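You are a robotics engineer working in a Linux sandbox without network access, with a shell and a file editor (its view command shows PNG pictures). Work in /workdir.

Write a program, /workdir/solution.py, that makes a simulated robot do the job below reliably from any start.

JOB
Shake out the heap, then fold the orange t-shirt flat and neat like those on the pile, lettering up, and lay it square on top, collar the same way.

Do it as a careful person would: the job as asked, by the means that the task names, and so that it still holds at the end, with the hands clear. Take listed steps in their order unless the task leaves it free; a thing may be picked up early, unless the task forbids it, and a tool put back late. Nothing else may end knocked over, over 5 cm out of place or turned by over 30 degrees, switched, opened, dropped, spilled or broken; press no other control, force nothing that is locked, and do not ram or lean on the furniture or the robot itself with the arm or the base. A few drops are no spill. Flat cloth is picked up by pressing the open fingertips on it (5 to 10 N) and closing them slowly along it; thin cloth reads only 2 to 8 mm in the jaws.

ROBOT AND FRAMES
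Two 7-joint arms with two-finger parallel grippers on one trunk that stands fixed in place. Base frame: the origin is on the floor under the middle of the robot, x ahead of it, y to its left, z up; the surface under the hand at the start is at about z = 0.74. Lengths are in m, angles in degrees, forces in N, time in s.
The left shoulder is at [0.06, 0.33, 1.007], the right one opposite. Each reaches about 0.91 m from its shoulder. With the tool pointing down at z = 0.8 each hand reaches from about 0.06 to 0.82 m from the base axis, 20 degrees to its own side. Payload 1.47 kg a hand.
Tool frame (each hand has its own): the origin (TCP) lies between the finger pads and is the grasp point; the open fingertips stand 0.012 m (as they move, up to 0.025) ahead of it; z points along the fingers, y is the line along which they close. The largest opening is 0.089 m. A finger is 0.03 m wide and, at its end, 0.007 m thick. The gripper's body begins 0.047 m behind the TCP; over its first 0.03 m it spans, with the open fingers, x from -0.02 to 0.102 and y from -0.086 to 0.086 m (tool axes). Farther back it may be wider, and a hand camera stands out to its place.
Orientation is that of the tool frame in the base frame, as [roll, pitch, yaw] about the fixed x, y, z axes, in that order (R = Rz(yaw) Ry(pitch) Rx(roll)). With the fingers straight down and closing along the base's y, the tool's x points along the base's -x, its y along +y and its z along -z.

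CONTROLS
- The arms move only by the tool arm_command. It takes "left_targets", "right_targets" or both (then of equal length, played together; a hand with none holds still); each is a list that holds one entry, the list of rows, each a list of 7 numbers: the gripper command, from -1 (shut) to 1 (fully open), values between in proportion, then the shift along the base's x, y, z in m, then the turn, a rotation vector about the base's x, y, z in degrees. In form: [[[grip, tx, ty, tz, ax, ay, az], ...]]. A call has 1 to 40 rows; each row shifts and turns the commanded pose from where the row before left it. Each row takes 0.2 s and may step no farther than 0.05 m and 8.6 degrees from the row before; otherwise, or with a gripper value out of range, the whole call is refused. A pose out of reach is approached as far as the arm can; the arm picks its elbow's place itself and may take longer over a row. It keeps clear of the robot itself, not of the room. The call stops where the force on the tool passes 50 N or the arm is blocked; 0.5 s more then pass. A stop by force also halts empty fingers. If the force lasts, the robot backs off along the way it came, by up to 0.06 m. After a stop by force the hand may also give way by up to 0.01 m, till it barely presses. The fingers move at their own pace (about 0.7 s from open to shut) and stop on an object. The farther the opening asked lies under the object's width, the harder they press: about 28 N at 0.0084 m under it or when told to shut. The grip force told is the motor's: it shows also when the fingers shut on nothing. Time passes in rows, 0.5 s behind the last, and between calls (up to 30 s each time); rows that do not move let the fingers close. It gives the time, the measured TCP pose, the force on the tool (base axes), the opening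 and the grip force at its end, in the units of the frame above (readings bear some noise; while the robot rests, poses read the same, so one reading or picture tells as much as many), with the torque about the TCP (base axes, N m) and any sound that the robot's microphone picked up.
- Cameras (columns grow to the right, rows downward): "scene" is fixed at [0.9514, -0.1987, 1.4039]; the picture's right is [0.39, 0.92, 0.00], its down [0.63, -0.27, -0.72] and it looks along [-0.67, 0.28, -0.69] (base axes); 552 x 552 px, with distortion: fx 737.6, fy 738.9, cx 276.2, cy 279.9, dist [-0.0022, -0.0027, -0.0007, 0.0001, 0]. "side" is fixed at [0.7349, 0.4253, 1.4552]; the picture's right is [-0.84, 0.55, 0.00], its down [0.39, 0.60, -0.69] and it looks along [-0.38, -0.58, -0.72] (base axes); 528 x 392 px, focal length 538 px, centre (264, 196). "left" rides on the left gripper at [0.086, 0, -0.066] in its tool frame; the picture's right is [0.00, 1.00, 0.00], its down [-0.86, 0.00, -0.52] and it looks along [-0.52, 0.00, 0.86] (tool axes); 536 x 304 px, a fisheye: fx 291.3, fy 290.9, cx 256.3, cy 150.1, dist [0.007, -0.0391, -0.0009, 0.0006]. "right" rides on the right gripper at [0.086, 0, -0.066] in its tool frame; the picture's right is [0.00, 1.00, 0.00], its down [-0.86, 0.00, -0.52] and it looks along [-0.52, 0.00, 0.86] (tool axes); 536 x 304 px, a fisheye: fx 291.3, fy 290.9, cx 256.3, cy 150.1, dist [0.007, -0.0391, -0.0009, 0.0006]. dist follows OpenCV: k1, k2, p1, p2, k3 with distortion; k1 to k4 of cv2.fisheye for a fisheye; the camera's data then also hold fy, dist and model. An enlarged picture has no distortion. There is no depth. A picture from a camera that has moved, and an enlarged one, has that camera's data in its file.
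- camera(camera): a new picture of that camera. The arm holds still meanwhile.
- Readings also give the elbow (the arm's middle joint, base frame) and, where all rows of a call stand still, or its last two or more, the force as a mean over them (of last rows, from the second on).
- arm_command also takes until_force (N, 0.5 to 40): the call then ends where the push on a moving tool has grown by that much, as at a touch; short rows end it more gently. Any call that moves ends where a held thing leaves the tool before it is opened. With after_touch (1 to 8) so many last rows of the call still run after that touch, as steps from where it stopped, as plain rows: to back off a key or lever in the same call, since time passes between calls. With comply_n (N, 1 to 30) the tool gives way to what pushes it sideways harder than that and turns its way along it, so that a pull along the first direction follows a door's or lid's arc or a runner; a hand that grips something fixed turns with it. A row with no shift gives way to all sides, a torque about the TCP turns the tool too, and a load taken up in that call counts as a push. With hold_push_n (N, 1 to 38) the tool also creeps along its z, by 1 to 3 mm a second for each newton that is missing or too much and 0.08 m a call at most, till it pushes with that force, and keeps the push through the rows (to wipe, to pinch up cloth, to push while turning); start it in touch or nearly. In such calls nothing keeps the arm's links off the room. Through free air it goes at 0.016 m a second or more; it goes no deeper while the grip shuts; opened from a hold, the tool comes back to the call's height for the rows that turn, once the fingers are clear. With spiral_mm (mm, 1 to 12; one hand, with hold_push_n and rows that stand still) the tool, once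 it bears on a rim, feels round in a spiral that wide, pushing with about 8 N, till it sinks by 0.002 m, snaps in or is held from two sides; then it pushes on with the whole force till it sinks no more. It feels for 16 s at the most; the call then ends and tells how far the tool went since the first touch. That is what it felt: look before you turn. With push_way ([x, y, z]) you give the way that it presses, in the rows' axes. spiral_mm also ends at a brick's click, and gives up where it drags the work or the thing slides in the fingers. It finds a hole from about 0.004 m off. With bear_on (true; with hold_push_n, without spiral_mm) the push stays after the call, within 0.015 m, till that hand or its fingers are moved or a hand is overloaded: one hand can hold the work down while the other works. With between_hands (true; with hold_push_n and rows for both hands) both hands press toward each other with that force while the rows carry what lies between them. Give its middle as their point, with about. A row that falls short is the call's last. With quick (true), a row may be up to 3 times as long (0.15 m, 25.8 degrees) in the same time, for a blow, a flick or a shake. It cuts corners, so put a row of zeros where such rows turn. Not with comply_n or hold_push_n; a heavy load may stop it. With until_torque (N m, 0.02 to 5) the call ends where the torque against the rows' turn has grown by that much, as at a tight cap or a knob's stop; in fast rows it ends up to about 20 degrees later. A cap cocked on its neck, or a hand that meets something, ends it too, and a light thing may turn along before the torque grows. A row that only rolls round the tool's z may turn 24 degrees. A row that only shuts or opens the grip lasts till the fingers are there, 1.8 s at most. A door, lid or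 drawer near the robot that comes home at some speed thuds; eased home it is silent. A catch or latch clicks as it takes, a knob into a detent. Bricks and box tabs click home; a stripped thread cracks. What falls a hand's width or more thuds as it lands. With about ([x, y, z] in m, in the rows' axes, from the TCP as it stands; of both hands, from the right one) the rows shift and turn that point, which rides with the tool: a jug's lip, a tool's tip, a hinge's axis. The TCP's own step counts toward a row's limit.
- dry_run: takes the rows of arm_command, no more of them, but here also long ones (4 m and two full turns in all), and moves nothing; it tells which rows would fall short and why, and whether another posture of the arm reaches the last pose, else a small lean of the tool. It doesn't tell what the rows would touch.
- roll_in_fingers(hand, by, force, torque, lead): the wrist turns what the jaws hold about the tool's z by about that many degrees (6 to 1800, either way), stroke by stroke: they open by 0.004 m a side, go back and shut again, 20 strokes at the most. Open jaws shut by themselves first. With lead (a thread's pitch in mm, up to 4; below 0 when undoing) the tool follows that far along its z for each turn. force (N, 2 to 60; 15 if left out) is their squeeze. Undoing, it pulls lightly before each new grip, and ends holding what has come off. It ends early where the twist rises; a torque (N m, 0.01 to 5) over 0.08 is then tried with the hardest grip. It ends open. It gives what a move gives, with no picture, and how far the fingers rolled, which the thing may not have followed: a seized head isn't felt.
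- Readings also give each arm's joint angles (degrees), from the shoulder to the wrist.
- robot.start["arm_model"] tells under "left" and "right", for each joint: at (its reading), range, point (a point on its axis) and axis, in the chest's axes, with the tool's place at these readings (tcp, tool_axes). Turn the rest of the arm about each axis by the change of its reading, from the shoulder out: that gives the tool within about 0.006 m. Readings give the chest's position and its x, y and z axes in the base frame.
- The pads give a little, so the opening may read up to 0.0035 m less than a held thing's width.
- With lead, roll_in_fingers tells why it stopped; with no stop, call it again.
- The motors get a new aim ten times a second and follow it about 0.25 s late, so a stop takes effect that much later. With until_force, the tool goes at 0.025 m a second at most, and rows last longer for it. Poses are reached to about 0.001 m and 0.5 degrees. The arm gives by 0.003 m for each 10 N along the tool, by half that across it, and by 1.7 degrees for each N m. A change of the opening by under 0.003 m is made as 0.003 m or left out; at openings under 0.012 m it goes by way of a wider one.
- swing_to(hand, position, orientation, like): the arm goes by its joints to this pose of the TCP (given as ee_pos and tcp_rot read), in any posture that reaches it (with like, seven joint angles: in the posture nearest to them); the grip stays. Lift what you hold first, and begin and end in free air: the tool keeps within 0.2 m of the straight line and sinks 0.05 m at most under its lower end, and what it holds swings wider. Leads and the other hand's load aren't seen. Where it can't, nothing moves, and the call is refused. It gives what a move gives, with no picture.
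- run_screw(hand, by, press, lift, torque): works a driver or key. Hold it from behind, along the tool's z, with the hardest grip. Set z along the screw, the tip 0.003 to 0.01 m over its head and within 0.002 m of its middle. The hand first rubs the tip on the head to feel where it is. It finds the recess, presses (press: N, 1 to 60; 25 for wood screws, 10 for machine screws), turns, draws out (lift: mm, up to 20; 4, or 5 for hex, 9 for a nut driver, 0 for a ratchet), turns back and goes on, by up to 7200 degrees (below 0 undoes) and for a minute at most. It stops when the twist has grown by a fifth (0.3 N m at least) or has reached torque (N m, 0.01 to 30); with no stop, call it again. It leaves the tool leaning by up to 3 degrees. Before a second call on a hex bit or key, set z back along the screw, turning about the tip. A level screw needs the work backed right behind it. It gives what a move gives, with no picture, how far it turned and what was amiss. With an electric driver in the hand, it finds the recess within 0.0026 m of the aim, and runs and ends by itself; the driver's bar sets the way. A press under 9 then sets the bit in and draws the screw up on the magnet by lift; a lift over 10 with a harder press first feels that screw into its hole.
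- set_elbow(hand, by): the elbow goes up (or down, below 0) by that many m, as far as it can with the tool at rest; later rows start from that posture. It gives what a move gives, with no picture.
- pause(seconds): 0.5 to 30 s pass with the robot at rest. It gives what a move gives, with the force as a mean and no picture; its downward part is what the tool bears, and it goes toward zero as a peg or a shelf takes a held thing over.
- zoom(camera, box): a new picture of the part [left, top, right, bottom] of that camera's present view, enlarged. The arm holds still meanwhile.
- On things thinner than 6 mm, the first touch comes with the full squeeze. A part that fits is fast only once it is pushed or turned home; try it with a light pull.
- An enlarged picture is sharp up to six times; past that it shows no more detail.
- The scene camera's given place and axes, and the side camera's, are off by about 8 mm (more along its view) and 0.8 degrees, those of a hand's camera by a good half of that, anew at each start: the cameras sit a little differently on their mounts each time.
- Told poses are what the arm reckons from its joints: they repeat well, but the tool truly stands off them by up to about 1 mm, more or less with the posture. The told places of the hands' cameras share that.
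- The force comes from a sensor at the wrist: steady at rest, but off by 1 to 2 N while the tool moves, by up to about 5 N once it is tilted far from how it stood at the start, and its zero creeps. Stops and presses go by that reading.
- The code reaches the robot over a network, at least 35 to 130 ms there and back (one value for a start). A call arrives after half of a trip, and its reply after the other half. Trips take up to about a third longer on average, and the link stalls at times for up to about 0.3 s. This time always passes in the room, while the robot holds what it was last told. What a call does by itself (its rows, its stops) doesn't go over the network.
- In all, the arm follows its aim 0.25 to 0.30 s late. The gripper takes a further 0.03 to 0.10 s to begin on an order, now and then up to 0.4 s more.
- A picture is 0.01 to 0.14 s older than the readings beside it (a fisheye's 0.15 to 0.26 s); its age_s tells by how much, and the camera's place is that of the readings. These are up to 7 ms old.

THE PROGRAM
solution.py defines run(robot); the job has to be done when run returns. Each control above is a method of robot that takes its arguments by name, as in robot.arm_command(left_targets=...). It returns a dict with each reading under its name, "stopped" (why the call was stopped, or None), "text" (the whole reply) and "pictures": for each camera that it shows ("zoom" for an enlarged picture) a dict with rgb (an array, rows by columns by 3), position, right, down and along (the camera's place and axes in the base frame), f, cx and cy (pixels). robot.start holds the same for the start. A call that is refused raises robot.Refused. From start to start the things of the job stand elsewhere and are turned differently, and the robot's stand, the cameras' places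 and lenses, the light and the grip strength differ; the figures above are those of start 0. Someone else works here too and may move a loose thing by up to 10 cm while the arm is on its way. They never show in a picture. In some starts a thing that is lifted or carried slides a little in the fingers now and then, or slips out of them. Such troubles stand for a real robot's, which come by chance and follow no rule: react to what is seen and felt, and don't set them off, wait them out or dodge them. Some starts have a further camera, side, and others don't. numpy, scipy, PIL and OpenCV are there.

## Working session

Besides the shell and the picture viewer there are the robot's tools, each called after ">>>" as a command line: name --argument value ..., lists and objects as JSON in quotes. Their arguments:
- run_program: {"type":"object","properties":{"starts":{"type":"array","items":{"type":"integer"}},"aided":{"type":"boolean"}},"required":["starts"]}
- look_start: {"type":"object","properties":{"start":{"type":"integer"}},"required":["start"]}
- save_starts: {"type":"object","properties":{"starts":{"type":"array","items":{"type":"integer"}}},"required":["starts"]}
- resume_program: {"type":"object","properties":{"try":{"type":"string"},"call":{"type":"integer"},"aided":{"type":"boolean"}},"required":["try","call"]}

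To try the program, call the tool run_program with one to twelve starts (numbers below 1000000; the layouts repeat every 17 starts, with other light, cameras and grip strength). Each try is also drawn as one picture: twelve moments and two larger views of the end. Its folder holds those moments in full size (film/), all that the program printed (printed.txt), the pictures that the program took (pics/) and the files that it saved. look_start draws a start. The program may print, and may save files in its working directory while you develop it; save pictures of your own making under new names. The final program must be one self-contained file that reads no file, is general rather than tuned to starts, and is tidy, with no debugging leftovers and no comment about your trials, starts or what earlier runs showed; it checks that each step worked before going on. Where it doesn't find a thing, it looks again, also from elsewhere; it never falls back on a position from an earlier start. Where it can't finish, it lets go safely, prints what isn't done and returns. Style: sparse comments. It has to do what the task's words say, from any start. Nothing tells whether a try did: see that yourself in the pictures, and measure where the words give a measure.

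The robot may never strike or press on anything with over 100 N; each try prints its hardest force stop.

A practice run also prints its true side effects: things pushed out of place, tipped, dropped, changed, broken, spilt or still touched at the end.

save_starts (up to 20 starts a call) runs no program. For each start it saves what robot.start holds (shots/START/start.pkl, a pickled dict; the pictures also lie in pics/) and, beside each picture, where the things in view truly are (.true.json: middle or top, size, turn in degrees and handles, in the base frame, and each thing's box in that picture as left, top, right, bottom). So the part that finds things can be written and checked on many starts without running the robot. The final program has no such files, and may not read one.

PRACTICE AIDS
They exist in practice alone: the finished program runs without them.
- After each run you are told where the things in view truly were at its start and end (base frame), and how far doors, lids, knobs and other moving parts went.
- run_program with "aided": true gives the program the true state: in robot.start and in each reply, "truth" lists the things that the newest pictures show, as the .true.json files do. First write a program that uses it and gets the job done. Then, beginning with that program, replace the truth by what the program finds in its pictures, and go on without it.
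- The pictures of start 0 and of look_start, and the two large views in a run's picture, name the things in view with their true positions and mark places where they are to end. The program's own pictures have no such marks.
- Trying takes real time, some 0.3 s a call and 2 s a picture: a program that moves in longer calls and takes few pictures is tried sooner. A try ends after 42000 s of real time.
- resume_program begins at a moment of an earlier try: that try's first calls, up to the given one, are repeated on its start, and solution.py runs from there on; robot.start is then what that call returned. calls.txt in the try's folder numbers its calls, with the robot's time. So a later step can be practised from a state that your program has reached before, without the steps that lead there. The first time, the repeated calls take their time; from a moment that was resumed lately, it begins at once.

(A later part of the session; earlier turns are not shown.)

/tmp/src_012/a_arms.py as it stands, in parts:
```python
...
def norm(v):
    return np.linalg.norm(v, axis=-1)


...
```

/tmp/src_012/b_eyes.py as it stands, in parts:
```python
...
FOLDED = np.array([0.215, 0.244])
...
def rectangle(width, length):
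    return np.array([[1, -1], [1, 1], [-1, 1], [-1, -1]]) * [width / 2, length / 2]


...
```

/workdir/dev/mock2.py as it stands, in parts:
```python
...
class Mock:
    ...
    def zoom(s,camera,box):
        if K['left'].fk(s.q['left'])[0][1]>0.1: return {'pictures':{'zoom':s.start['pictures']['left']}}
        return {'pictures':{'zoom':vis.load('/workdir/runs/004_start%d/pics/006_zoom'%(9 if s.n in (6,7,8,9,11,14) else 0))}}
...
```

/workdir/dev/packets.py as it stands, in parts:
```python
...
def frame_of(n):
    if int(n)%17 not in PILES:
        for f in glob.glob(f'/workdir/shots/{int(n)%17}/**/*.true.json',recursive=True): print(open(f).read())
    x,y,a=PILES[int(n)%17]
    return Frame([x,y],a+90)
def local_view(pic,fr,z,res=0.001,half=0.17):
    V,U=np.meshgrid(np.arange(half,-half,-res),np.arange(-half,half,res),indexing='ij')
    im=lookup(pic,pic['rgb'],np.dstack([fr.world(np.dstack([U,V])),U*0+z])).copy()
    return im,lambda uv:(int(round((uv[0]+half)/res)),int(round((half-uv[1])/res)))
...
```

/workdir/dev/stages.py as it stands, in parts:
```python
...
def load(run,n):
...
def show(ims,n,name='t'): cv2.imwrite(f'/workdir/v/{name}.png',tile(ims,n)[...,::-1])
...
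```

View /workdir/v/t.png

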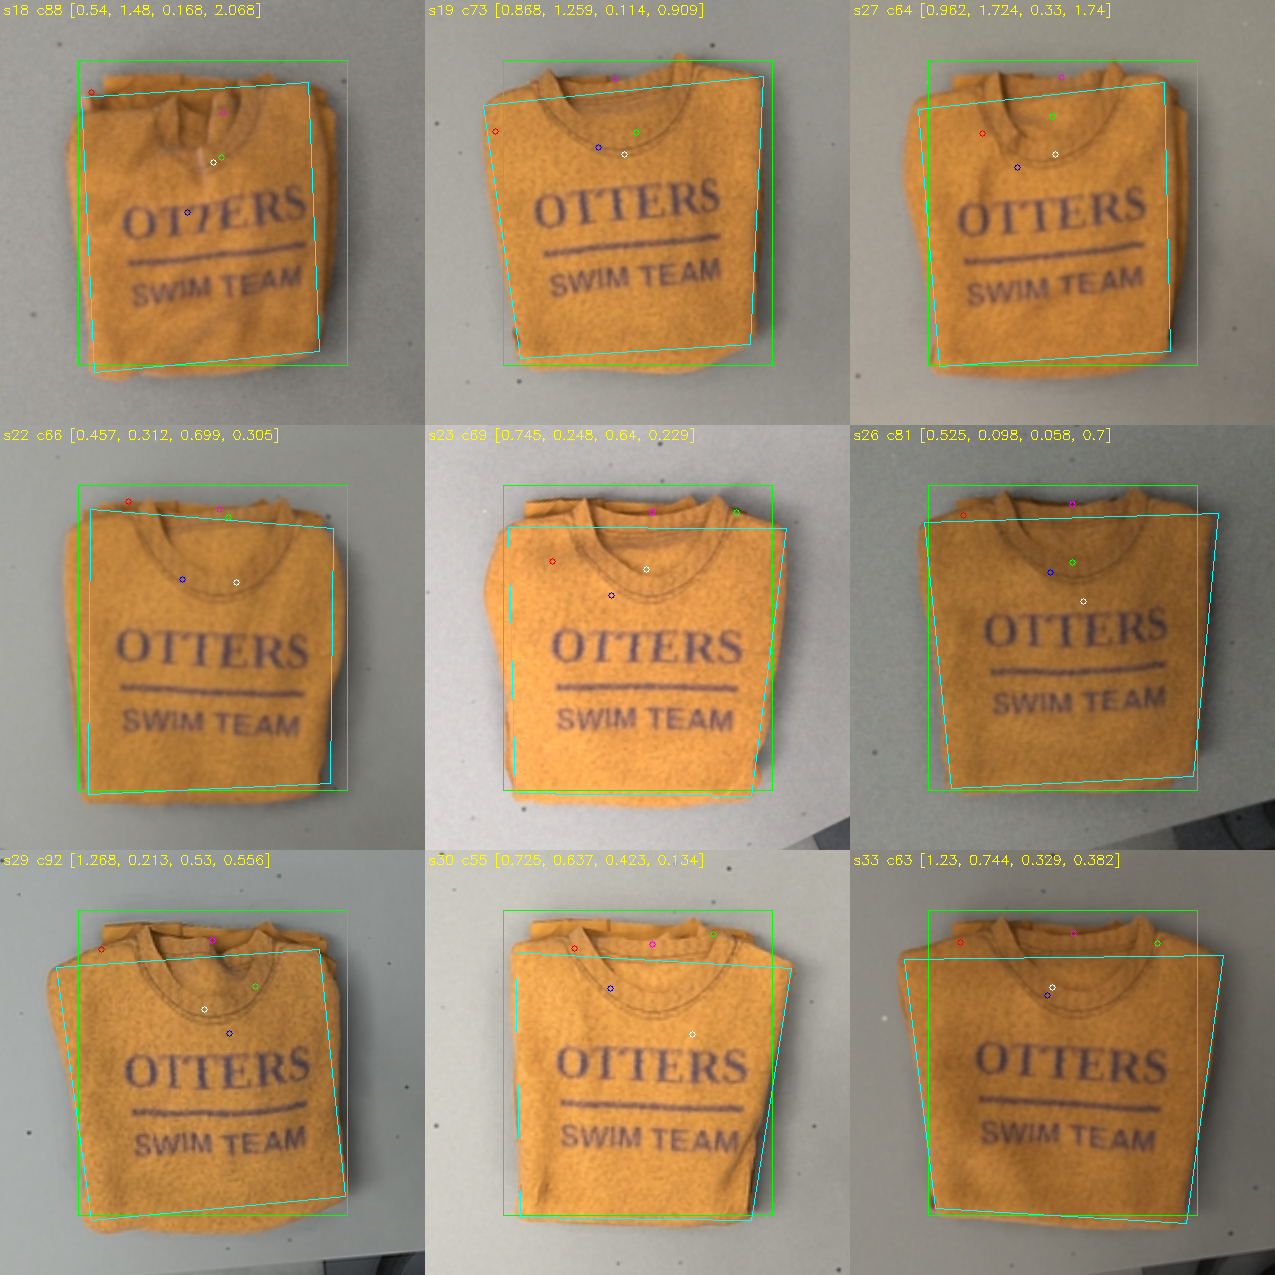

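```bash
cd /workdir; cat dev/sides.py; cat dev/stages.py | head -40; python3 - <<'E'
import json,glob
for f in sorted(glob.glob('/workdir/shots/0/**/*scene*.true.json',recursive=True))[:1]:
    print(open(f).read()[:3000])
E
python3 dev/sides.py 012 4 22 23 26 30
```

```text
"""sides.py RUN starts: crops of scene/side pictures round the pile, at the start and after stacking"""
import sys; sys.path.insert(0,'/workdir/dev')
from packets import *
import vis
ims=[]
for n in sys.argv[2:]:
    calls,dump,pics,log=load(sys.argv[1],n); fr=frame_of(n)
    m=re.search(r'\[(\d+) [^\n]*\nSTACKED',log)
    ks=[int(m[1])-1,int(m[1])] if m else []
    for k,name,kw,p,t in dump:
        if k in ks and name=='camera':
            c=kw['camera']; p=p[c]; u,v=project(p,[*fr.origin,0.78]); H,W=p['rgb'].shape[:2]
            if not (20<u<W-20 and 20<v<H-20): continue
            for img in (vis.load(f'/workdir/runs/{sys.argv[1]}_start{n}/pics/000_{c}')['rgb'],p['rgb']):
                im=cv2.resize(cv2.getRectSubPix(img,(260,200),(float(u),float(v))),None,fx=1.7,fy=1.7,interpolation=cv2.INTER_CUBIC)
                cv2.putText(im,f's{n} {c}',(3,14),0,0.45,(255,255,0),1); ims.append(im)
show(ims,4)
"""stages.py RUN starts... : top views of all zoom pictures after the first"""
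import sys,pickle,os,re
sys.path.insert(0,'/workdir/dev'); sys.path.insert(0,'/workdir')
import numpy as np, cv2
exec(open('/workdir/src/a_arms.py').read()+open('/workdir/src/b_eyes.py').read())
def load(run,n):
    d=f'/workdir/runs/{run}_start{n}'
    calls,dump,start=pickle.load(open(d+'/dump.pkl','rb'))
    log=open(d+'/log.txt').read()
    m=re.findall(r'= offset \[\s*(\S+)\s+(\S+?)\s*\]',log)
    off=np.array([float(x) for x in m[0]]) if m else np.zeros(2)
    pics=[]
    for k,name,kw,p,truth in dump:
        if name=='zoom':
            p=p['zoom']; pics.append((k,{**p,'position':np.array(p['position'])-[*off,0]},truth))
    return calls,dump,pics,log
def top(pic,z,x=(0.2,0.9),y=(-0.35,0.35),res=0.002,truth=None,label='',grid=False):
    X,Y=np.meshgrid(np.arange(x[1],x[0],-res),np.arange(y[1],y[0],-res),indexing='ij')
    im=lookup(pic,pic['rgb'],np.dstack([X,Y,X*0+z])).copy()
    to=lambda p:(int(round((y[1]-p[1])/res)),int(round((x[1]-p[0])/res)))
    for u in truth or []:
        if u['name']=='orange t-shirt':
            for i,c in enumerate(u['own_corners']): cv2.circle(im,to(c),3,[(255,0,0),(0,255,0),(0,0,255),(255,255,255)][i],1)
    cv2.putText(im,label,(3,14),0,0.45,(255,255,0),1)
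    return im,to
def tile(ims,n):
    h=max(i.shape[0] for i in ims); w=max(i.shape[1] for i in ims)
    out=np.zeros((-(-len(ims)//n)*h,n*w,3),np.uint8)
    for k,i in enumerate(ims): out[k//n*h:k//n*h+i.shape[0],k%n*w:k%n*w+i.shape[1]]=i
    return out
def show(ims,n,name='t'): cv2.imwrite(f'/workdir/v/{name}.png',tile(ims,n)[...,::-1])
def pinches(calls,k):
    for name,kw,r in calls[k:]:
        if name=='zoom' and 0: return []
        if 'hold_push_n' in kw: return [r[h+'_ee_pos'] for h in HANDS if h+'_targets' in kw],[r[h+'_width'] for h in HANDS if h+'_targets' in kw]
    return [],[]
if __name__=='__main__':
    ims=[]
    for n in sys.argv[3:]:
        calls,dump,pics,log=load(sys.argv[1],n)
{"time_s": 0.0, "things": [{"name": "orange t-shirt", "centre": [0.559, 0.04, 0.775], "corners": [[0.462, 0.106, 0.75], [0.521, -0.045, 0.75], [0.668, -0.027, 0.744], [0.587, 0.14, 0.746]], "top_z": 0.868, "own_corners": [[0.64, 0.036, 0.742], [0.564, 0.017, 0.741], [0.542, 0.138, 0.741], [0.62, -0.033, 0.743]], "lies_open": 0.17, "neck": [0.468, 0.093, 0.741], "box": [250, 332, 434, 556]}, {"name": "folded orange t-shirt", "centre": [0.516, 0.367, 0.771], "size": [0.215, 0.244, 0.021], "yaw": -92.0, "tilt": 0, "foot_top_z": [0.761, 0.781], "box": [456, 243, 555, 405]}, {"name": "folded orange t-shirt", "centre": [0.522, 0.367, 0.75], "size": [0.215, 0.244, 0.021], "yaw": -93.0, "tilt": 0, "foot_top_z": [0.738, 0.762], "box": [457, 278, 555, 418]}]}Traceback (most recent call last):
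  File "/workdir/dev/sides.py", line 7, in <module>
    calls,dump,pics,log=load(sys.argv[1],n); fr=frame_of(n)
                        ~~~~^^^^^^^^^^^^^^^
  File "/workdir/dev/stages.py", line 8, in load
    calls,dump,start=pickle.load(open(d+'/dump.pkl','rb'))
                                 ~~~~^^^^^^^^^^^^^^^^^^^^
FileNotFoundError: [Errno 2] No such file or directory: '/workdir/runs/012_start4/dump.pkl'
```

View /workdir/v/t.png

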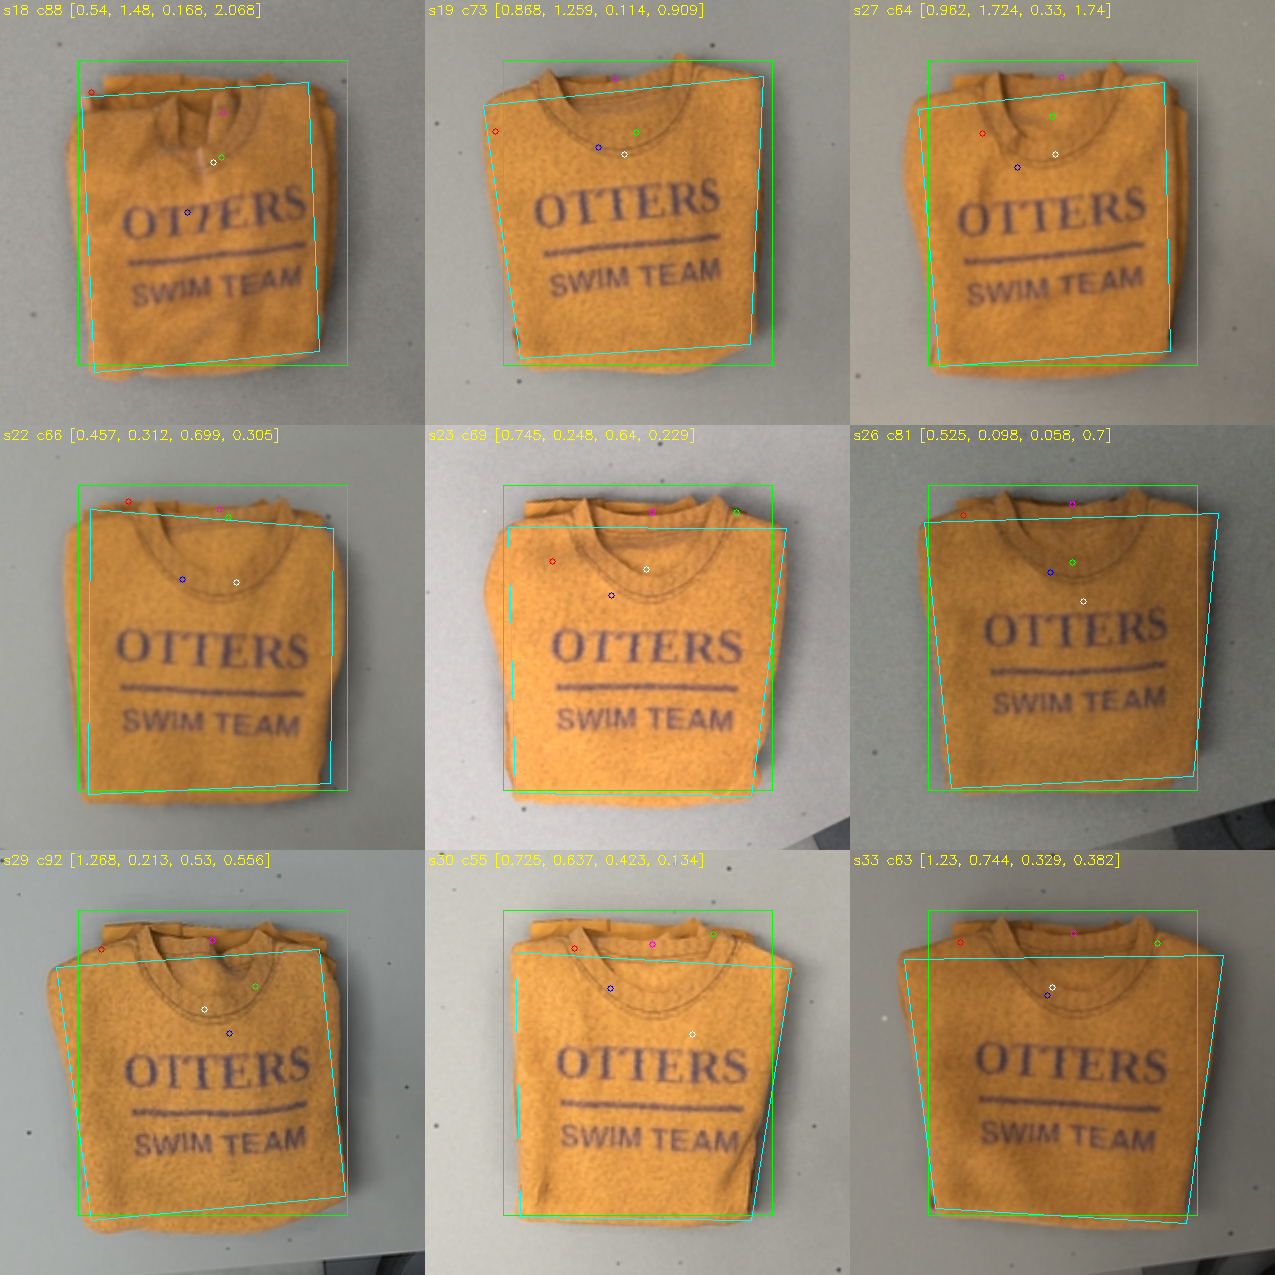

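```bash
cd /workdir; python3 dev/sides.py 012 22 23 26 30 33; cat > /tmp/pileview.py <<'E'
import sys; sys.path.insert(0,'/workdir/dev')
from packets import *
ims=[]
for n in sys.argv[2:]:
    calls,dump,pics,log=load(sys.argv[1],n); fr=frame_of(n)
    m=re.search(r'\[(\d+) t=[^\n]*zoom[^\n]*\n  = Pile ([^\n]*)',log)
    k,p,t=next(x for x in pics if x[0]==int(m[1]))
    im,to=local_view(p,fr,0.781,0.0008)
    cv2.rectangle(im,to(-FOLDED/2),to(FOLDED/2),(0,255,0),1)
    print(n,m[2],fr.origin,fr.angle)
    ims.append(im)
show(ims,3,'t2')
E
python3 /tmp/pileview.py 012 22 23 26
```

```text
22 {'frame': ('Frame', [0.501, 0.376], 19.29), 'width': 0.211, 'length': 0.235, 'whole': np.True_, 'corners': [[0.42, 0.228], [0.657, 0.311], [0.582, 0.525], [0.345, 0.442]]} [0.504 0.374] 19
23 {'frame': ('Frame', [0.451, 0.355], -25.866), 'width': 0.211, 'length': 0.234, 'whole': np.True_, 'corners': [[0.289, 0.308], [0.514, 0.198], [0.613, 0.402], [0.388, 0.512]]} [0.451 0.353] -26
26 {'frame': ('Frame', [0.42, 0.318], -14.931), 'width': 0.208, 'length': 0.233, 'whole': np.True_, 'corners': [[0.271, 0.241], [0.511, 0.177], [0.569, 0.394], [0.328, 0.458]]} [0.419 0.319] -15
```

View /workdir/v/t.png

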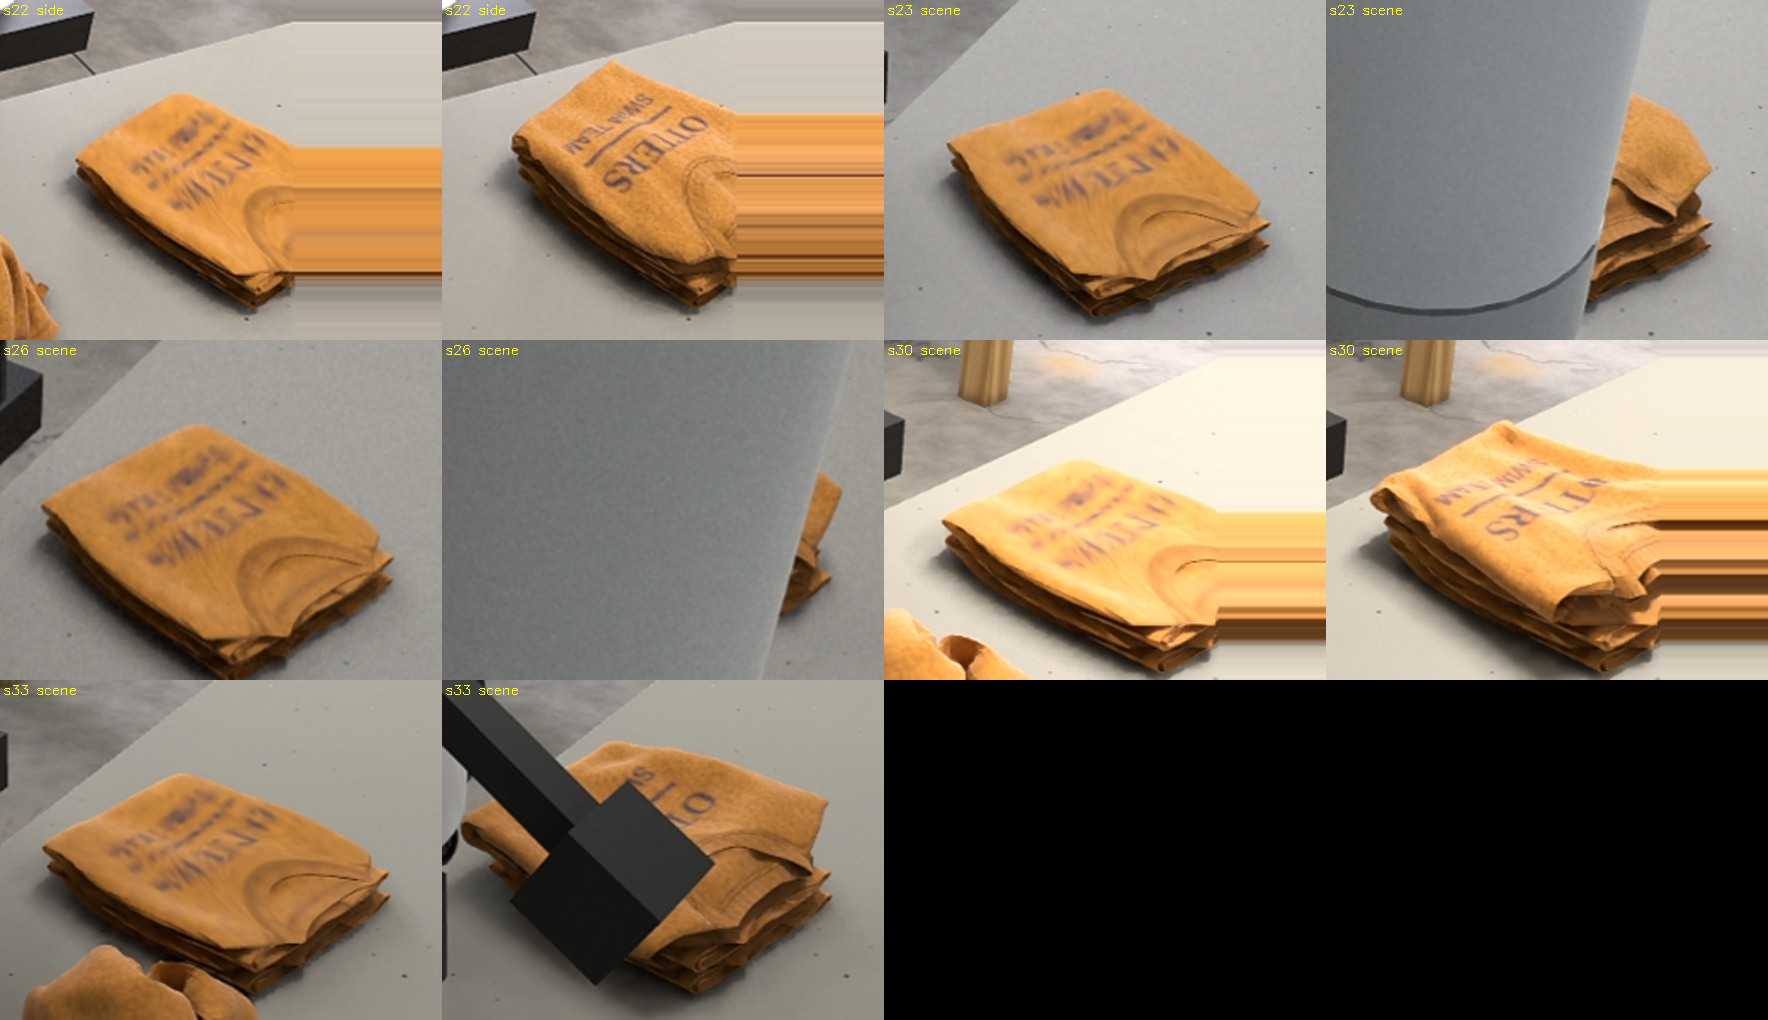

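View /workdir/v/t2.png

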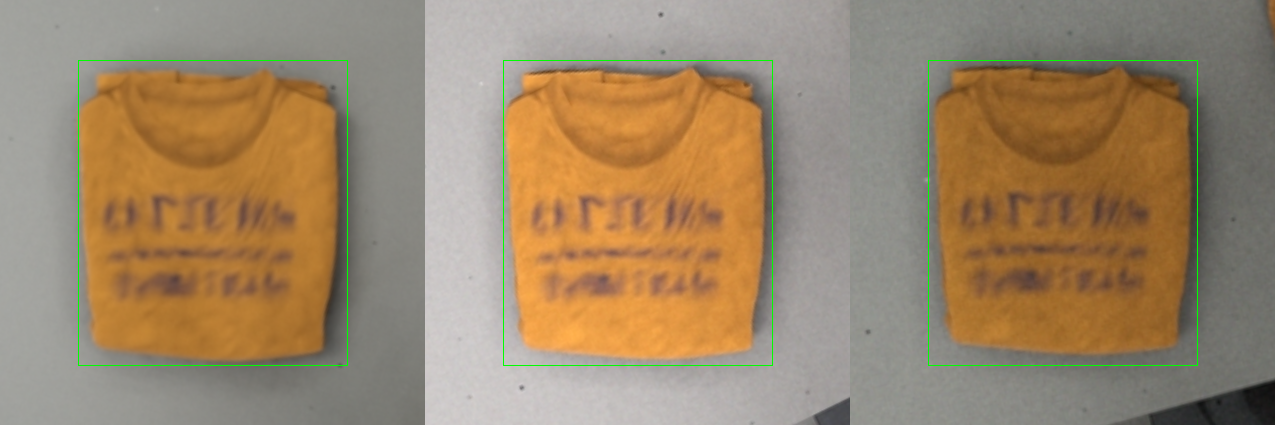

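```bash
cd /workdir; cat > /tmp/pilemove.py <<'E'
import pickle,glob,numpy as np
for f in sorted(glob.glob('/workdir/runs/0*/dump.pkl')):
    try: calls,dump,start=pickle.load(open(f,'rb'))
    except Exception as e: print(f,'?'); continue
    ps=[]; hs=[]
    for i,(name,kw,r) in enumerate(calls):
        t=[u for u in r.get('truth') or [] if u['name']=='folded orange t-shirt']
        if t: u=max(t,key=lambda u:u['centre'][2]); ps.append((i,*u['centre'][:2],u['yaw'],u['centre'][2]))
        t=[u for u in r.get('truth') or [] if u['name']=='orange t-shirt']
        if t and i<11: hs.append(t[0]['centre'][:2])
    if not ps: continue
    ps=np.array([p for p in ps if p[4]>0.765]); d=np.linalg.norm(ps[:,1:3]-ps[0,1:3],axis=1)
    h=np.ptp(np.array(hs),axis=0).max() if hs else -1
    if d.max()>0.003 or h>0.01: print(f.split('/')[-2],round(d.max(),3),'at call',ps[np.argmax(d>0.003),0],'heap',round(h,3))
print('done')
E
python3 /tmp/pilemove.py; cat dev/states.py; python3 dev/states.py 012 5 lay_doubled 17 18 19 20 22 23 26 27 29 30 32 33
```

```text
012_start26 0.015 at call 73.0 heap 0.0
012_start33 0.018 at call 78.0 heap 0.0
done
"""states.py RUN COLS STEP starts: top views taken right after a step"""
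import sys; sys.path.insert(0,'/workdir/dev')
from stages import *
ims=[]
for n in sys.argv[4:]:
    calls,dump,pics,log=load(sys.argv[1],n); stage={}; cur=''
    for line in log.splitlines():
        if line.startswith('> ') and line.split()[1] in ('take_lowest','spread','fold_side','stack','lay_doubled','recover','pick_up'): cur=line.split()[1]
        m=re.match(r'\[(\d+) ',line)
        if m: stage[int(m[1])]=cur
    for k,p,t in pics:
        if stage[k] not in sys.argv[3].split(',') or abs(p['position'][1])>0.1: continue
        im,to=top(p,0.744,x=(0.22,0.88),res=float(os.environ.get('R',0.0022)),truth=t,label=f's{n} c{k}')
        P,W=pinches(calls,k)
        for q,w in zip(P,W): cv2.drawMarker(im,to(q),(0,255,255),0,8,1); cv2.putText(im,'%.1f'%(w*1000),to(q),0,0.4,(0,255,255),1)
        ims.append(im)
show(ims,int(sys.argv[2]))
```

View /workdir/v/t.png

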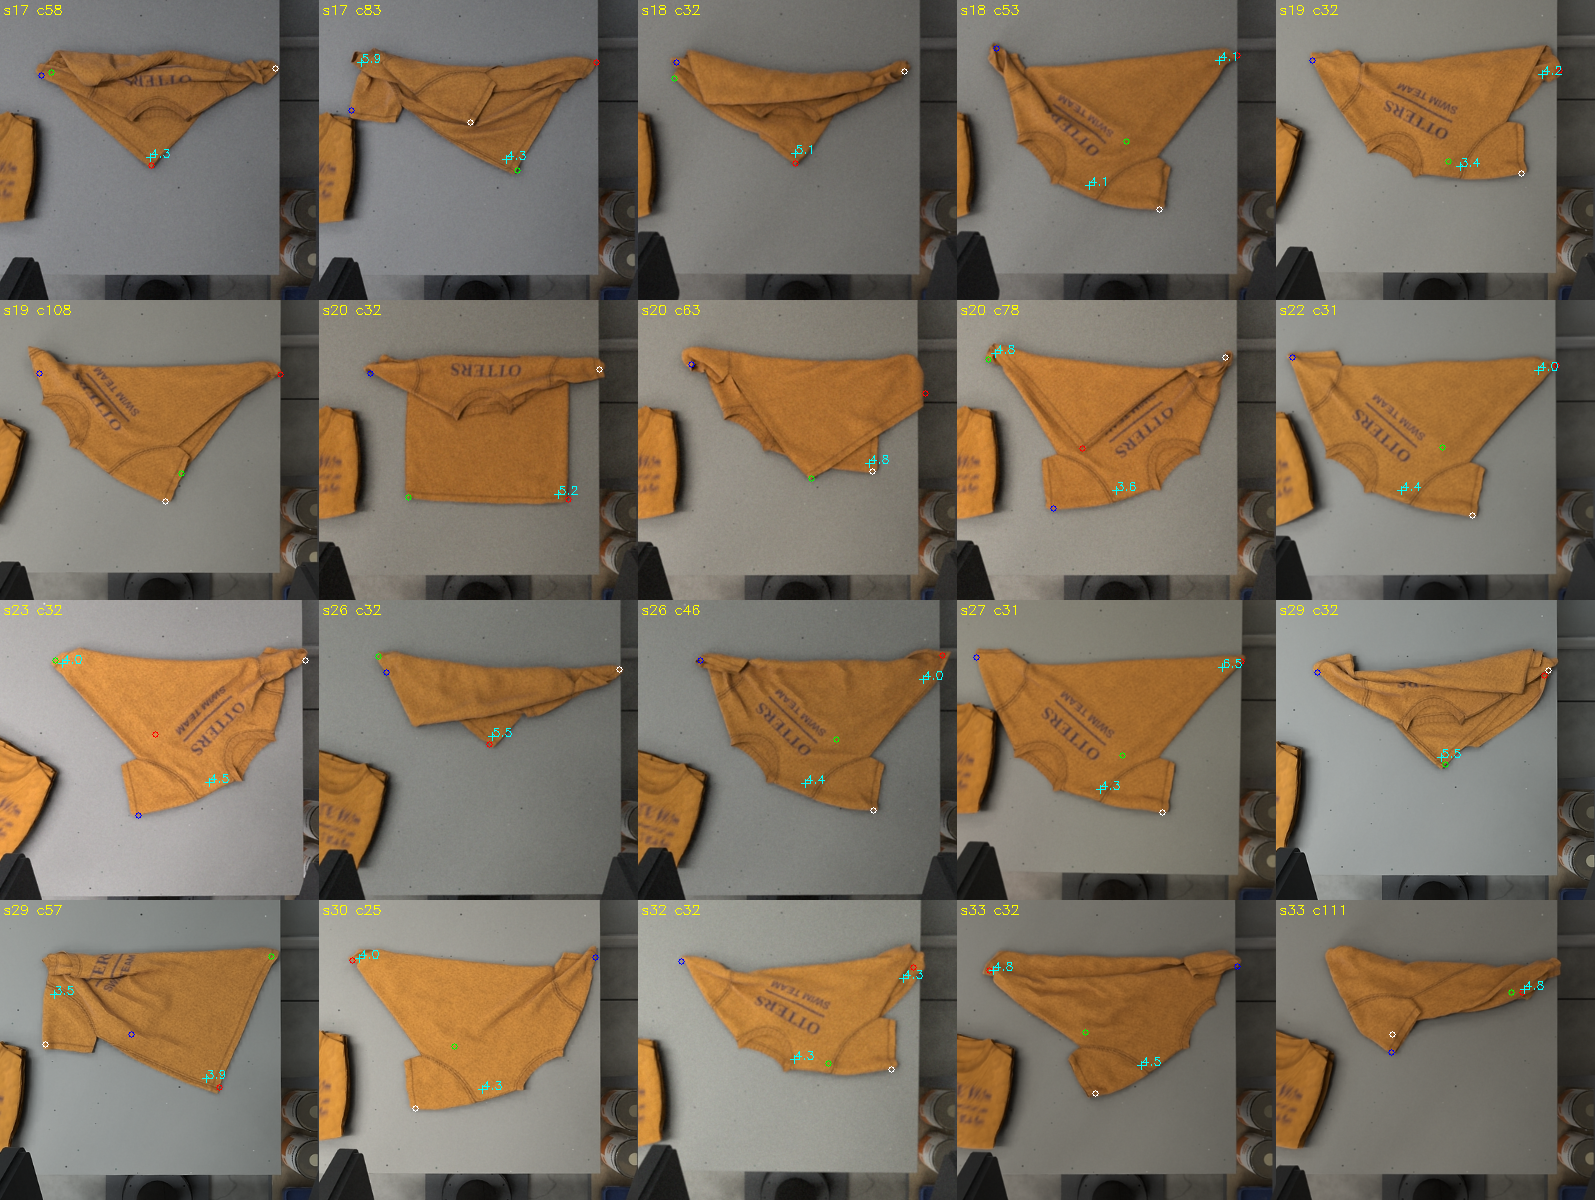

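```bash
cd /workdir; cat dev/turns.py; cat dev/skew.py; python3 dev/turns.py 012 18 19 27 22 23 26 29 30 33; python3 dev/turns.py 011 0 1 2 4 5 7 8 11 12 14 15 16
```

```text
"""turns.py RUN starts: which corners the hands held at each hand-over"""
import sys; sys.path.insert(0,'/workdir/dev')
from stages import *
names=['H1','H2','S1','S2','NK']
for n in sys.argv[2:]:
    calls,dump,pics,log=load(sys.argv[1],n); print('== s',n)
    T={k:t for k,_,_,_,t in dump}; lines=log.splitlines(); k=0
    def near(p,k):
        u=[u for u in T.get(k) or [] if u['name']=='orange t-shirt']
        if not u: return '?'
        C=np.array(u[0]['own_corners']+[u[0]['neck']]); d=norm(C[:,:len(p)]-p); o=np.argsort(d)
        return ' '.join(f'{names[i]}:{d[i]*1e3:.0f}' for i in o[:2] if d[i]<0.09 or i==o[0])
    for i,line in enumerate(lines):
        m=re.match(r'\[(\d+) ',line)
        if m: k=int(m[1])
        if line.startswith('> take_lowest'): h=line.split()[2]; mode='tl'; cams=[]
        if m and calls[k-1][0]=='camera' and calls[k-1][1]['camera'] in HANDS: cams.append(k)
        if line.startswith('  = take_lowest'):
            r=calls[cams[1]-2][2]; q=calls[k-1][2]; o=OTHER[h]
            tip=np.array(r[h+'_ee_pos'])-[0,0,0.02]
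            print(f'  c{k} t={q["clock"]:.0f} {h[0]} holds [{near(tip,cams[1])}] w={r[h+"_width"]*1e3:.1f} L={line.split()[2]} -> {o[0]} takes [{near(np.array(q[o+"_ee_pos"][:2]),cams[1])}] w={q[o+"_width"]*1e3:.1f}',end='')
            nx=[c for c in calls[k:k+3] if c[1].get('until_force')==3.0]
            print('  span %.3f'%(norm(np.array(nx[0][2]['left_ee_pos'])-nx[0][2]['right_ee_pos'])-0.012) if nx else '')
        if line.startswith('  = Doubled'): print('   ',line[line.index("'miss'"):].replace("'line': ('Frame', ",'')[:150])
        if line.startswith('TROUBLE') and ('take_lowest' in line or 'pinch' in line or 'untangle' in line or 'doubled' in line): print('   ',line)
import sys; sys.path.insert(0,'/workdir/dev')
from packets import *
r=lambda v:np.round(np.array(v)*1000).astype(int).tolist()
for n in sys.argv[2:]:
    calls,dump,pics,log=load(sys.argv[1],n); fr=frame_of(n)
    for m in re.finditer(r"\[(\d+) t=[^\n]*zoom[^\n]*\n(?:[^\[][^\n]*\n)*?> stack \('Frame', \[(\S+), (\S+)\], (\S+)\)",log):
        k0=int(m[1]); strip=Frame([float(m[2]),float(m[3])],float(m[4])); print('== s',n,'strip angle',m[4],'pile',fr.angle); last=None
        for k,name,kw,p,t in dump:
            if k<k0 or k>k0+22: continue
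            u=[u for u in t or [] if u['name']=='orange t-shirt']
            if not u: continue
            u=u[0]; q=next(c[2] for c in calls[k-1::-1] if 'left_ee_pos' in c[2])
            if q is last: continue
            last=q
            f=strip if u['centre'][1]<0.15 else fr
            L=lambda p:r([*f.local(np.array(p[:2])),p[2]-0.74])
            tips=[L(np.array(q[h+'_ee_pos'])+0.026*Rotation.from_euler('xyz',q[h+'_tcp_rot'],degrees=True).as_matrix()[:,2]) for h in HANDS]
            print(f'  c{k} neck',L(u['neck']),'hem',[L(c) for c in u['own_corners'][:2]],'centre',L(u['centre']),'tips',tips if tips[1][2]<330 and name=='camera' else '', 'corners' ,[L(c)[:2] for c in u['corners']] if u['top_z']<0.83 else '')
== s 18
  c19 t=40 r holds [S2:25] w=8.2 L=0.432 -> l takes [S1:20 H2:53] w=6.8
  c26 t=55 l holds [S1:15 H2:68] w=4.8 L=0.592 -> r takes [S2:17] w=8.5  span 0.531
    'miss': 0.018, 'held': [[-0.175, 0.0], [0.148, 0.435]], [-0.013, 0.218], 143.405), 'fit': [0.01, -0.12, -0.07]}
  c40 t=96 r holds [H1:23] w=3.7 L=0.532 -> l takes [S1:21 NK:31] w=4.4
  c47 t=112 l holds [S1:13] w=3.7 L=0.6 -> r takes [H1:23] w=4.1  span 0.553
    'miss': 0.008, 'held': [[-0.175, 0.0], [0.268, 0.345]], [0.047, 0.172], 127.911), 'fit': [0.02, -0.12, -0.024]}
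  c106 t=266 l holds [NK:62] w=4.8 L=0.514 -> r takes [H1:16] w=4.4
  c113 t=280 r holds [H1:15] w=4.4 L=0.6 -> l takes [NK:75 S1:80] w=8.5
== s 19
  c19 t=36 r holds [S2:26] w=7.6 L=0.428 -> l takes [S1:19] w=4.6
  c26 t=48 l holds [S1:20] w=4.2 L=0.6 -> r takes [H1:14 S2:46] w=7.2  span 0.533
    'miss': 0.01, 'held': [[-0.175, 0.0], [0.268, 0.345]], [0.047, 0.172], 127.911), 'fit': [-0.04, 0.06, -0.07]}
  c91 t=232 l holds [NK:76 S1:84] w=5.7 L=0.548 -> r takes [H1:14] w=4.6  span 0.486
  c101 t=258 r holds [H1:11] w=4.6 L=0.6 -> l takes [S1:58 NK:65] w=6.5  span 0.560
    'miss': 0.012, 'held': [[-0.175, 0.0], [0.148, 0.435]], [-0.013, 0.218], 143.405), 'fit': [0.04, -0.12, 0.003]}
== s 27
  c18 t=40 r holds [S2:31] w=7.7 L=0.45 -> l takes [S1:14] w=4.1
  c25 t=55 l holds [S1:3] w=4.1 L=0.6 -> r takes [H1:20] w=4.1  span 0.605
    'miss': 0.006, 'held': [[-0.175, 0.0], [0.268, 0.345]], [0.047, 0.172], 127.911), 'fit': [-0.01, -0.06, -0.016]}
  c82 t=214 l holds [NK:53] w=3.1 L=0.578 -> r takes [H1:51 H2:89] w=8.4
    TROUBLE in untangle : stopped in row 7 (right hand): the held thing left the tool; the commanded pose is now the measured one
  c91 t=233 l holds [NK:54] w=3.1 L=0.6 -> r takes [S2:70 H2:84] w=4.1
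    TROUBLE in untangle : stopped in row 7 (right hand): the held thing left the tool; the commanded pose is now the measured one
  c105 t=276 l holds [S1:137] w=3.1 L=0.45 -> r takes [S2:18] w=4.3
== s 22
  c18 t=39 r holds [S2:24] w=8.4 L=0.43 -> l takes [S1:13] w=3.6
  c25 t=53 l holds [S1:11] w=3.2 L=0.6 -> r takes [H1:17] w=4.0  span 0.596
    'miss': 0.005, 'held': [[-0.175, 0.0], [0.268, 0.345]], [0.047, 0.172], 127.911), 'fit': [0.01, -0.12, -0.009]}
== s 23
  c19 t=36 r holds [S2:27] w=7.5 L=0.448 -> l takes [H2:33 S1:75] w=4.0
  c26 t=52 l holds [H2:27] w=3.5 L=0.6 -> r takes [S2:21] w=4.7  span 0.528
    'miss': 0.011, 'held': [[-0.175, 0.0], [0.208, 0.39]], [0.017, 0.195], -44.481), 'fit': [0.02, 0.12, 0.014]}
== s 26
  c19 t=40 r holds [S2:27] w=8.4 L=0.434 -> l takes [S1:22 H2:30] w=7.2
  c26 t=58 l holds [H2:30 S1:32] w=4.4 L=0.6 -> r takes [S2:17] w=4.4  span 0.525
    'miss': 0.021, 'held': [[-0.175, 0.0], [0.102, 0.458]], [-0.037, 0.229], 148.852), 'fit': [0.0, 0, -0.07]}
  c40 t=101 r holds [H1:16] w=3.6 L=0.57 -> l takes [S1:27] w=5.1  span 0.531
    'miss': 0.007, 'held': [[-0.175, 0.0], [0.268, 0.345]], [0.047, 0.172], 127.911), 'fit': [0.0, -0.12, -0.03]}
== s 29
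  c19 t=43 r holds [S2:29] w=8.6 L=0.446 -> l takes [S1:24 H2:36] w=4.3
  c26 t=60 l holds [S1:19] w=3.9 L=0.554 -> r takes [S2:15 H1:22] w=7.4  span 0.513
    'miss': 0.015, 'held': [[-0.175, 0.0], [0.148, 0.435]], [-0.013, 0.218], -36.595), 'fit': [-0.04, 0.12, -0.064]}
  c40 t=102 r holds [H2:10] w=3.1 L=0.576 -> l takes [NK:34 S2:38] w=4.3  span 0.486
  c50 t=128 l holds [NK:16] w=3.9 L=0.572 -> r takes [H2:11] w=3.9  span 0.512
    'miss': 0.007, 'held': [[-0.175, 0.0], [0.055, 0.48]], [-0.06, 0.24], 154.398), 'fit': [0.0, -0.06, -0.029]}
  c109 t=283 l holds [NK:85] w=3.1 L=0.512 -> r takes [H1:12] w=3.9
== s 30
  c19 t=49 r holds [S1:13] w=6.3 L=0.576 -> l takes [H1:20] w=6.9  span 0.545
    'miss': 0.006, 'held': [[-0.175, 0.0], [0.268, 0.345]], [0.047, 0.172], -52.089), 'fit': [0.01, 0.06, -0.023]}
== s 33
  c19 t=34 r holds [S1:10] w=4.5 L=0.496 -> l takes [H1:19] w=4.8
  c26 t=48 l holds [H1:9] w=4.5 L=0.6 -> r takes [S1:23] w=4.5  span 0.549
    'miss': 0.014, 'held': [[-0.175, 0.0], [0.208, 0.39]], [0.017, 0.195], -44.481), 'fit': [0.01, 0.12, -0.024]}
  c80 t=196 l holds [NK:39 H2:40] w=5.3 L=0.3 -> r takes [S2:63 H1:65] w=3.6
  c87 t=211 r holds [H1:125] w=3.1 L=0.458 -> l takes [NK:21 S1:54] w=6.7
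  c94 t=226 l holds [NK:8] w=5.9 L=0.562 -> r takes [H2:78 H1:78] w=3.9  span 0.487
  c104 t=244 r holds [H1:96] w=3.6 L=0.542 -> l takes [NK:21] w=6.4  span 0.506
    'miss': 0.027, 'held': [[-0.175, 0.0], [0.208, 0.39]], [0.017, 0.195], 135.519), 'fit': [0.02, -0.12, -0.07]}
  c119 t=283 r holds [H1:18] w=4.5 L=0.458 -> l takes [NK:10 S2:85] w=3.9
== s 0
  c19 t=36 r holds [S2:25] w=8.3 L=0.44 -> l takes [S1:15] w=4.5
  c26 t=50 l holds [S1:18] w=3.2 L=0.6 -> r takes [H1:28 S2:63] w=4.0  span 0.570
    'miss': 0.006, 'held': [[-0.175, 0.0], [0.268, 0.345]], [0.047, 0.172], 127.911), 'fit': [0.01, -0.12, -0.015]}
  c115 t=240 l holds [NK:67] w=3.2 L=0.536 -> r takes [H1:22] w=6.1
  c122 t=257 r holds [H1:17] w=4.8 L=0.568 -> l takes [S1:14 NK:68] w=6.4
== s 1
  c19 t=38 r holds [S2:27] w=7.9 L=0.45 -> l takes [S1:13] w=4.4
  c26 t=51 l holds [S1:10] w=3.5 L=0.514 -> r takes [S2:17 H1:71] w=7.9
  c33 t=69 r holds [S2:15] w=7.3 L=0.6 -> l takes [S1:19 H2:75] w=6.4  span 0.461
  c43 t=88 l holds [S1:138] w=4.0 L=0.448 -> r takes [S2:19 H1:90] w=4.4
  c50 t=107 r holds [S2:20] w=4.0 L=0.6 -> l takes [H2:24 S1:55] w=3.5  span 0.508
    'miss': 0.009, 'held': [[-0.175, 0.0], [0.268, 0.345]], [0.047, 0.172], -52.089), 'fit': [-0.01, 0.12, -0.003]}
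== s 2
  c18 t=40 r holds [S2:30] w=8.1 L=0.408 -> l takes [S1:16 H2:70] w=3.6
  c25 t=54 l holds [S1:13] w=3.1 L=0.6 -> r takes [H1:12 S2:65] w=9.1  span 0.509
  c35 t=77 r holds [H1:25] w=6.5 L=0.538 -> l takes [S1:11] w=4.7
  c42 t=96 l holds [S1:14] w=4.4 L=0.6 -> r takes [H1:18 S2:37] w=6.0  span 0.538
    'miss': 0.016, 'held': [[-0.175, 0.0], [0.148, 0.435]], [-0.013, 0.218], 143.405), 'fit': [-0.02, -0.12, -0.07]}
  c74 t=164 r holds [S2:11 H1:21] w=6.0 L=0.6 -> l takes [S1:15 H2:82] w=3.6  span 0.539
    'miss': 0.031, 'held': [[-0.175, 0.0], [0.102, 0.458]], [-0.037, 0.229], 148.852), 'fit': [0.0, -0.12, -0.07]}
    TROUBLE in lay_doubled : the shirt's corners can't be made out
  c96 t=211 r holds [NK:30] w=3.9 L=0.432 -> l takes [H1:24] w=3.6
  c103 t=229 l holds [H1:7] w=3.6 L=0.6 -> r takes [S1:63] w=6.0  span 0.545
    'miss': 0.017, 'held': [[-0.175, 0.0], [0.208, 0.39]], [0.017, 0.195], -44.481), 'fit': [0.0, 0.12, -0.037]}
== s 4
  c18 t=34 r holds [S2:24] w=8.3 L=0.432 -> l takes [S1:13 H2:66] w=4.7
  c25 t=48 l holds [S1:11] w=3.9 L=0.564 -> r takes [H1:19] w=3.6  span 0.588
    'miss': 0.006, 'held': [[-0.175, 0.0], [0.268, 0.345]], [0.047, 0.172], 127.911), 'fit': [0.01, -0.06, -0.025]}
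  c114 t=225 l holds [NK:39] w=3.1 L=0.6 -> r takes [H1:16] w=4.4  span 0.546
    'miss': 0.011, 'held': [[-0.175, 0.0], [0.055, 0.48]], [-0.06, 0.24], 154.398), 'fit': [-0.01, 0.06, -0.033]}
== s 5
  c18 t=40 r holds [S2:25] w=7.9 L=0.426 -> l takes [S1:15] w=6.3
  c25 t=54 l holds [S1:23] w=5.9 L=0.57 -> r takes [S2:10 H1:54] w=5.3  span 0.514
  c35 t=76 r holds [S2:17 H1:50] w=5.0 L=0.576 -> l takes [S1:16] w=4.0  span 0.527
  c45 t=96 l holds [S1:15] w=3.6 L=0.56 -> r takes [H1:22 S2:45] w=6.9  span 0.517
  c55 t=117 r holds [S2:20 H1:22] w=5.3 L=0.6 -> l takes [S1:17] w=4.3  span 0.516
    'miss': 0.017, 'held': [[-0.175, 0.0], [0.148, 0.435]], [-0.013, 0.218], 143.405), 'fit': [-0.02, -0.12, -0.065]}
  c88 t=190 l holds [S1:17] w=4.0 L=0.528 -> r takes [H1:30] w=6.3
  c95 t=205 r holds [H1:52] w=5.3 L=0.6 -> l takes [S1:17] w=4.0  span 0.526
  c105 t=230 l holds [S1:11] w=3.6 L=0.6 -> r takes [H1:19 S2:81] w=4.3  span 0.586
    'miss': 0.005, 'held': [[-0.175, 0.0], [0.268, 0.345]], [0.047, 0.172], 127.911), 'fit': [-0.02, 0, -0.047]}
== s 7
  c18 t=43 r holds [S2:15] w=4.5 L=0.456 -> l takes [H2:19 S1:49] w=3.6
  c25 t=59 l holds [H2:14] w=3.6 L=0.6 -> r takes [S2:15] w=3.9  span 0.584
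    'miss': 0.007, 'held': [[-0.175, 0.0], [0.268, 0.345]], [0.047, 0.172], -52.089), 'fit': [-0.01, 0.12, -0.029]}
== s 8
  c18 t=34 r holds [S2:24] w=8.1 L=0.43 -> l takes [S1:21 H2:34] w=8.4
  c25 t=47 l holds [S1:27 H2:29] w=6.7 L=0.592 -> r takes [S2:18] w=4.1  span 0.514
  c35 t=74 r holds [S2:19] w=3.2 L=0.594 -> l takes [H2:18 S1:28] w=6.5  span 0.507
  c45 t=94 l holds [H2:24 S1:38] w=4.9 L=0.578 -> r takes [S2:20] w=4.1  span 0.509
  c55 t=116 r holds [S2:23] w=4.1 L=0.6 -> l takes [H2:34] w=4.3  span 0.541
    'miss': 0.01, 'held': [[-0.175, 0.0], [0.268, 0.345]], [0.047, 0.172], -52.089), 'fit': [0.04, 0, -0.07]}
== s 11
  c18 t=37 r holds [S2:30] w=8.0 L=0.44 -> l takes [H2:21 S1:31] w=6.0
  c25 t=51 l holds [H2:17 S1:33] w=4.4 L=0.6 -> r takes [S2:20] w=4.0  span 0.528
  c35 t=78 r holds [S2:25] w=3.6 L=0.56 -> l takes [H2:26 S1:68] w=3.2  span 0.576
    'miss': 0.008, 'held': [[-0.175, 0.0], [0.208, 0.39]], [0.017, 0.195], -44.481), 'fit': [0.02, 0, 0.016]}
== s 12
  c18 t=33 r holds [S2:28] w=3.6 L=0.508 -> l takes [S1:25 H2:36] w=4.0
  c25 t=52 l holds [S1:23] w=3.6 L=0.552 -> r takes [S2:23 H1:40] w=7.9  span 0.511
  c35 t=75 r holds [S2:18 H1:33] w=7.6 L=0.584 -> l takes [S1:16] w=3.2  span 0.508
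  c45 t=95 l holds [S1:11] w=2.9 L=0.6 -> r takes [H1:26 S2:79] w=4.0  span 0.510
  c55 t=119 r holds [H1:29] w=3.6 L=0.6 -> l takes [S1:28] w=4.9  span 0.519
    'miss': 0.014, 'held': [[-0.175, 0.0], [0.208, 0.39]], [0.017, 0.195], 135.519), 'fit': [-0.03, 0.06, -0.069]}
== s 14
  c18 t=45 r holds [S2:30] w=7.2 L=0.452 -> l takes [H2:29 S1:43] w=4.4
  c25 t=59 l holds [H2:27 S1:28] w=4.0 L=0.6 -> r takes [S2:17] w=4.0  span 0.565
    'miss': 0.007, 'held': [[-0.175, 0.0], [0.268, 0.345]], [0.047, 0.172], -52.089), 'fit': [0.0, 0.12, -0.028]}
== s 15
  c19 t=37 r holds [S2:29] w=8.0 L=0.416 -> l takes [S1:26 H2:58] w=4.9
  c26 t=51 l holds [S1:22] w=3.8 L=0.574 -> r takes [S2:15 H1:43] w=4.9  span 0.519
  c36 t=72 r holds [S2:12 H1:57] w=4.6 L=0.6 -> l takes [S1:16] w=5.3  span 0.511
  c46 t=98 l holds [S1:12] w=4.9 L=0.6 -> r takes [H1:17 S2:82] w=7.3  span 0.526
    'miss': 0.008, 'held': [[-0.175, 0.0], [0.268, 0.345]], [0.047, 0.172], 127.911), 'fit': [-0.03, 0.06, -0.068]}
== s 16
  c18 t=40 r holds [S1:16] w=6.0 L=0.592 -> l takes [H1:25] w=4.8  span 0.525
  c28 t=59 l holds [H1:26] w=4.4 L=0.6 -> r takes [S1:26] w=4.1  span 0.554
    'miss': 0.009, 'held': [[-0.175, 0.0], [0.208, 0.39]], [0.017, 0.195], -44.481), 'fit': [0.02, 0.06, -0.031]}
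```

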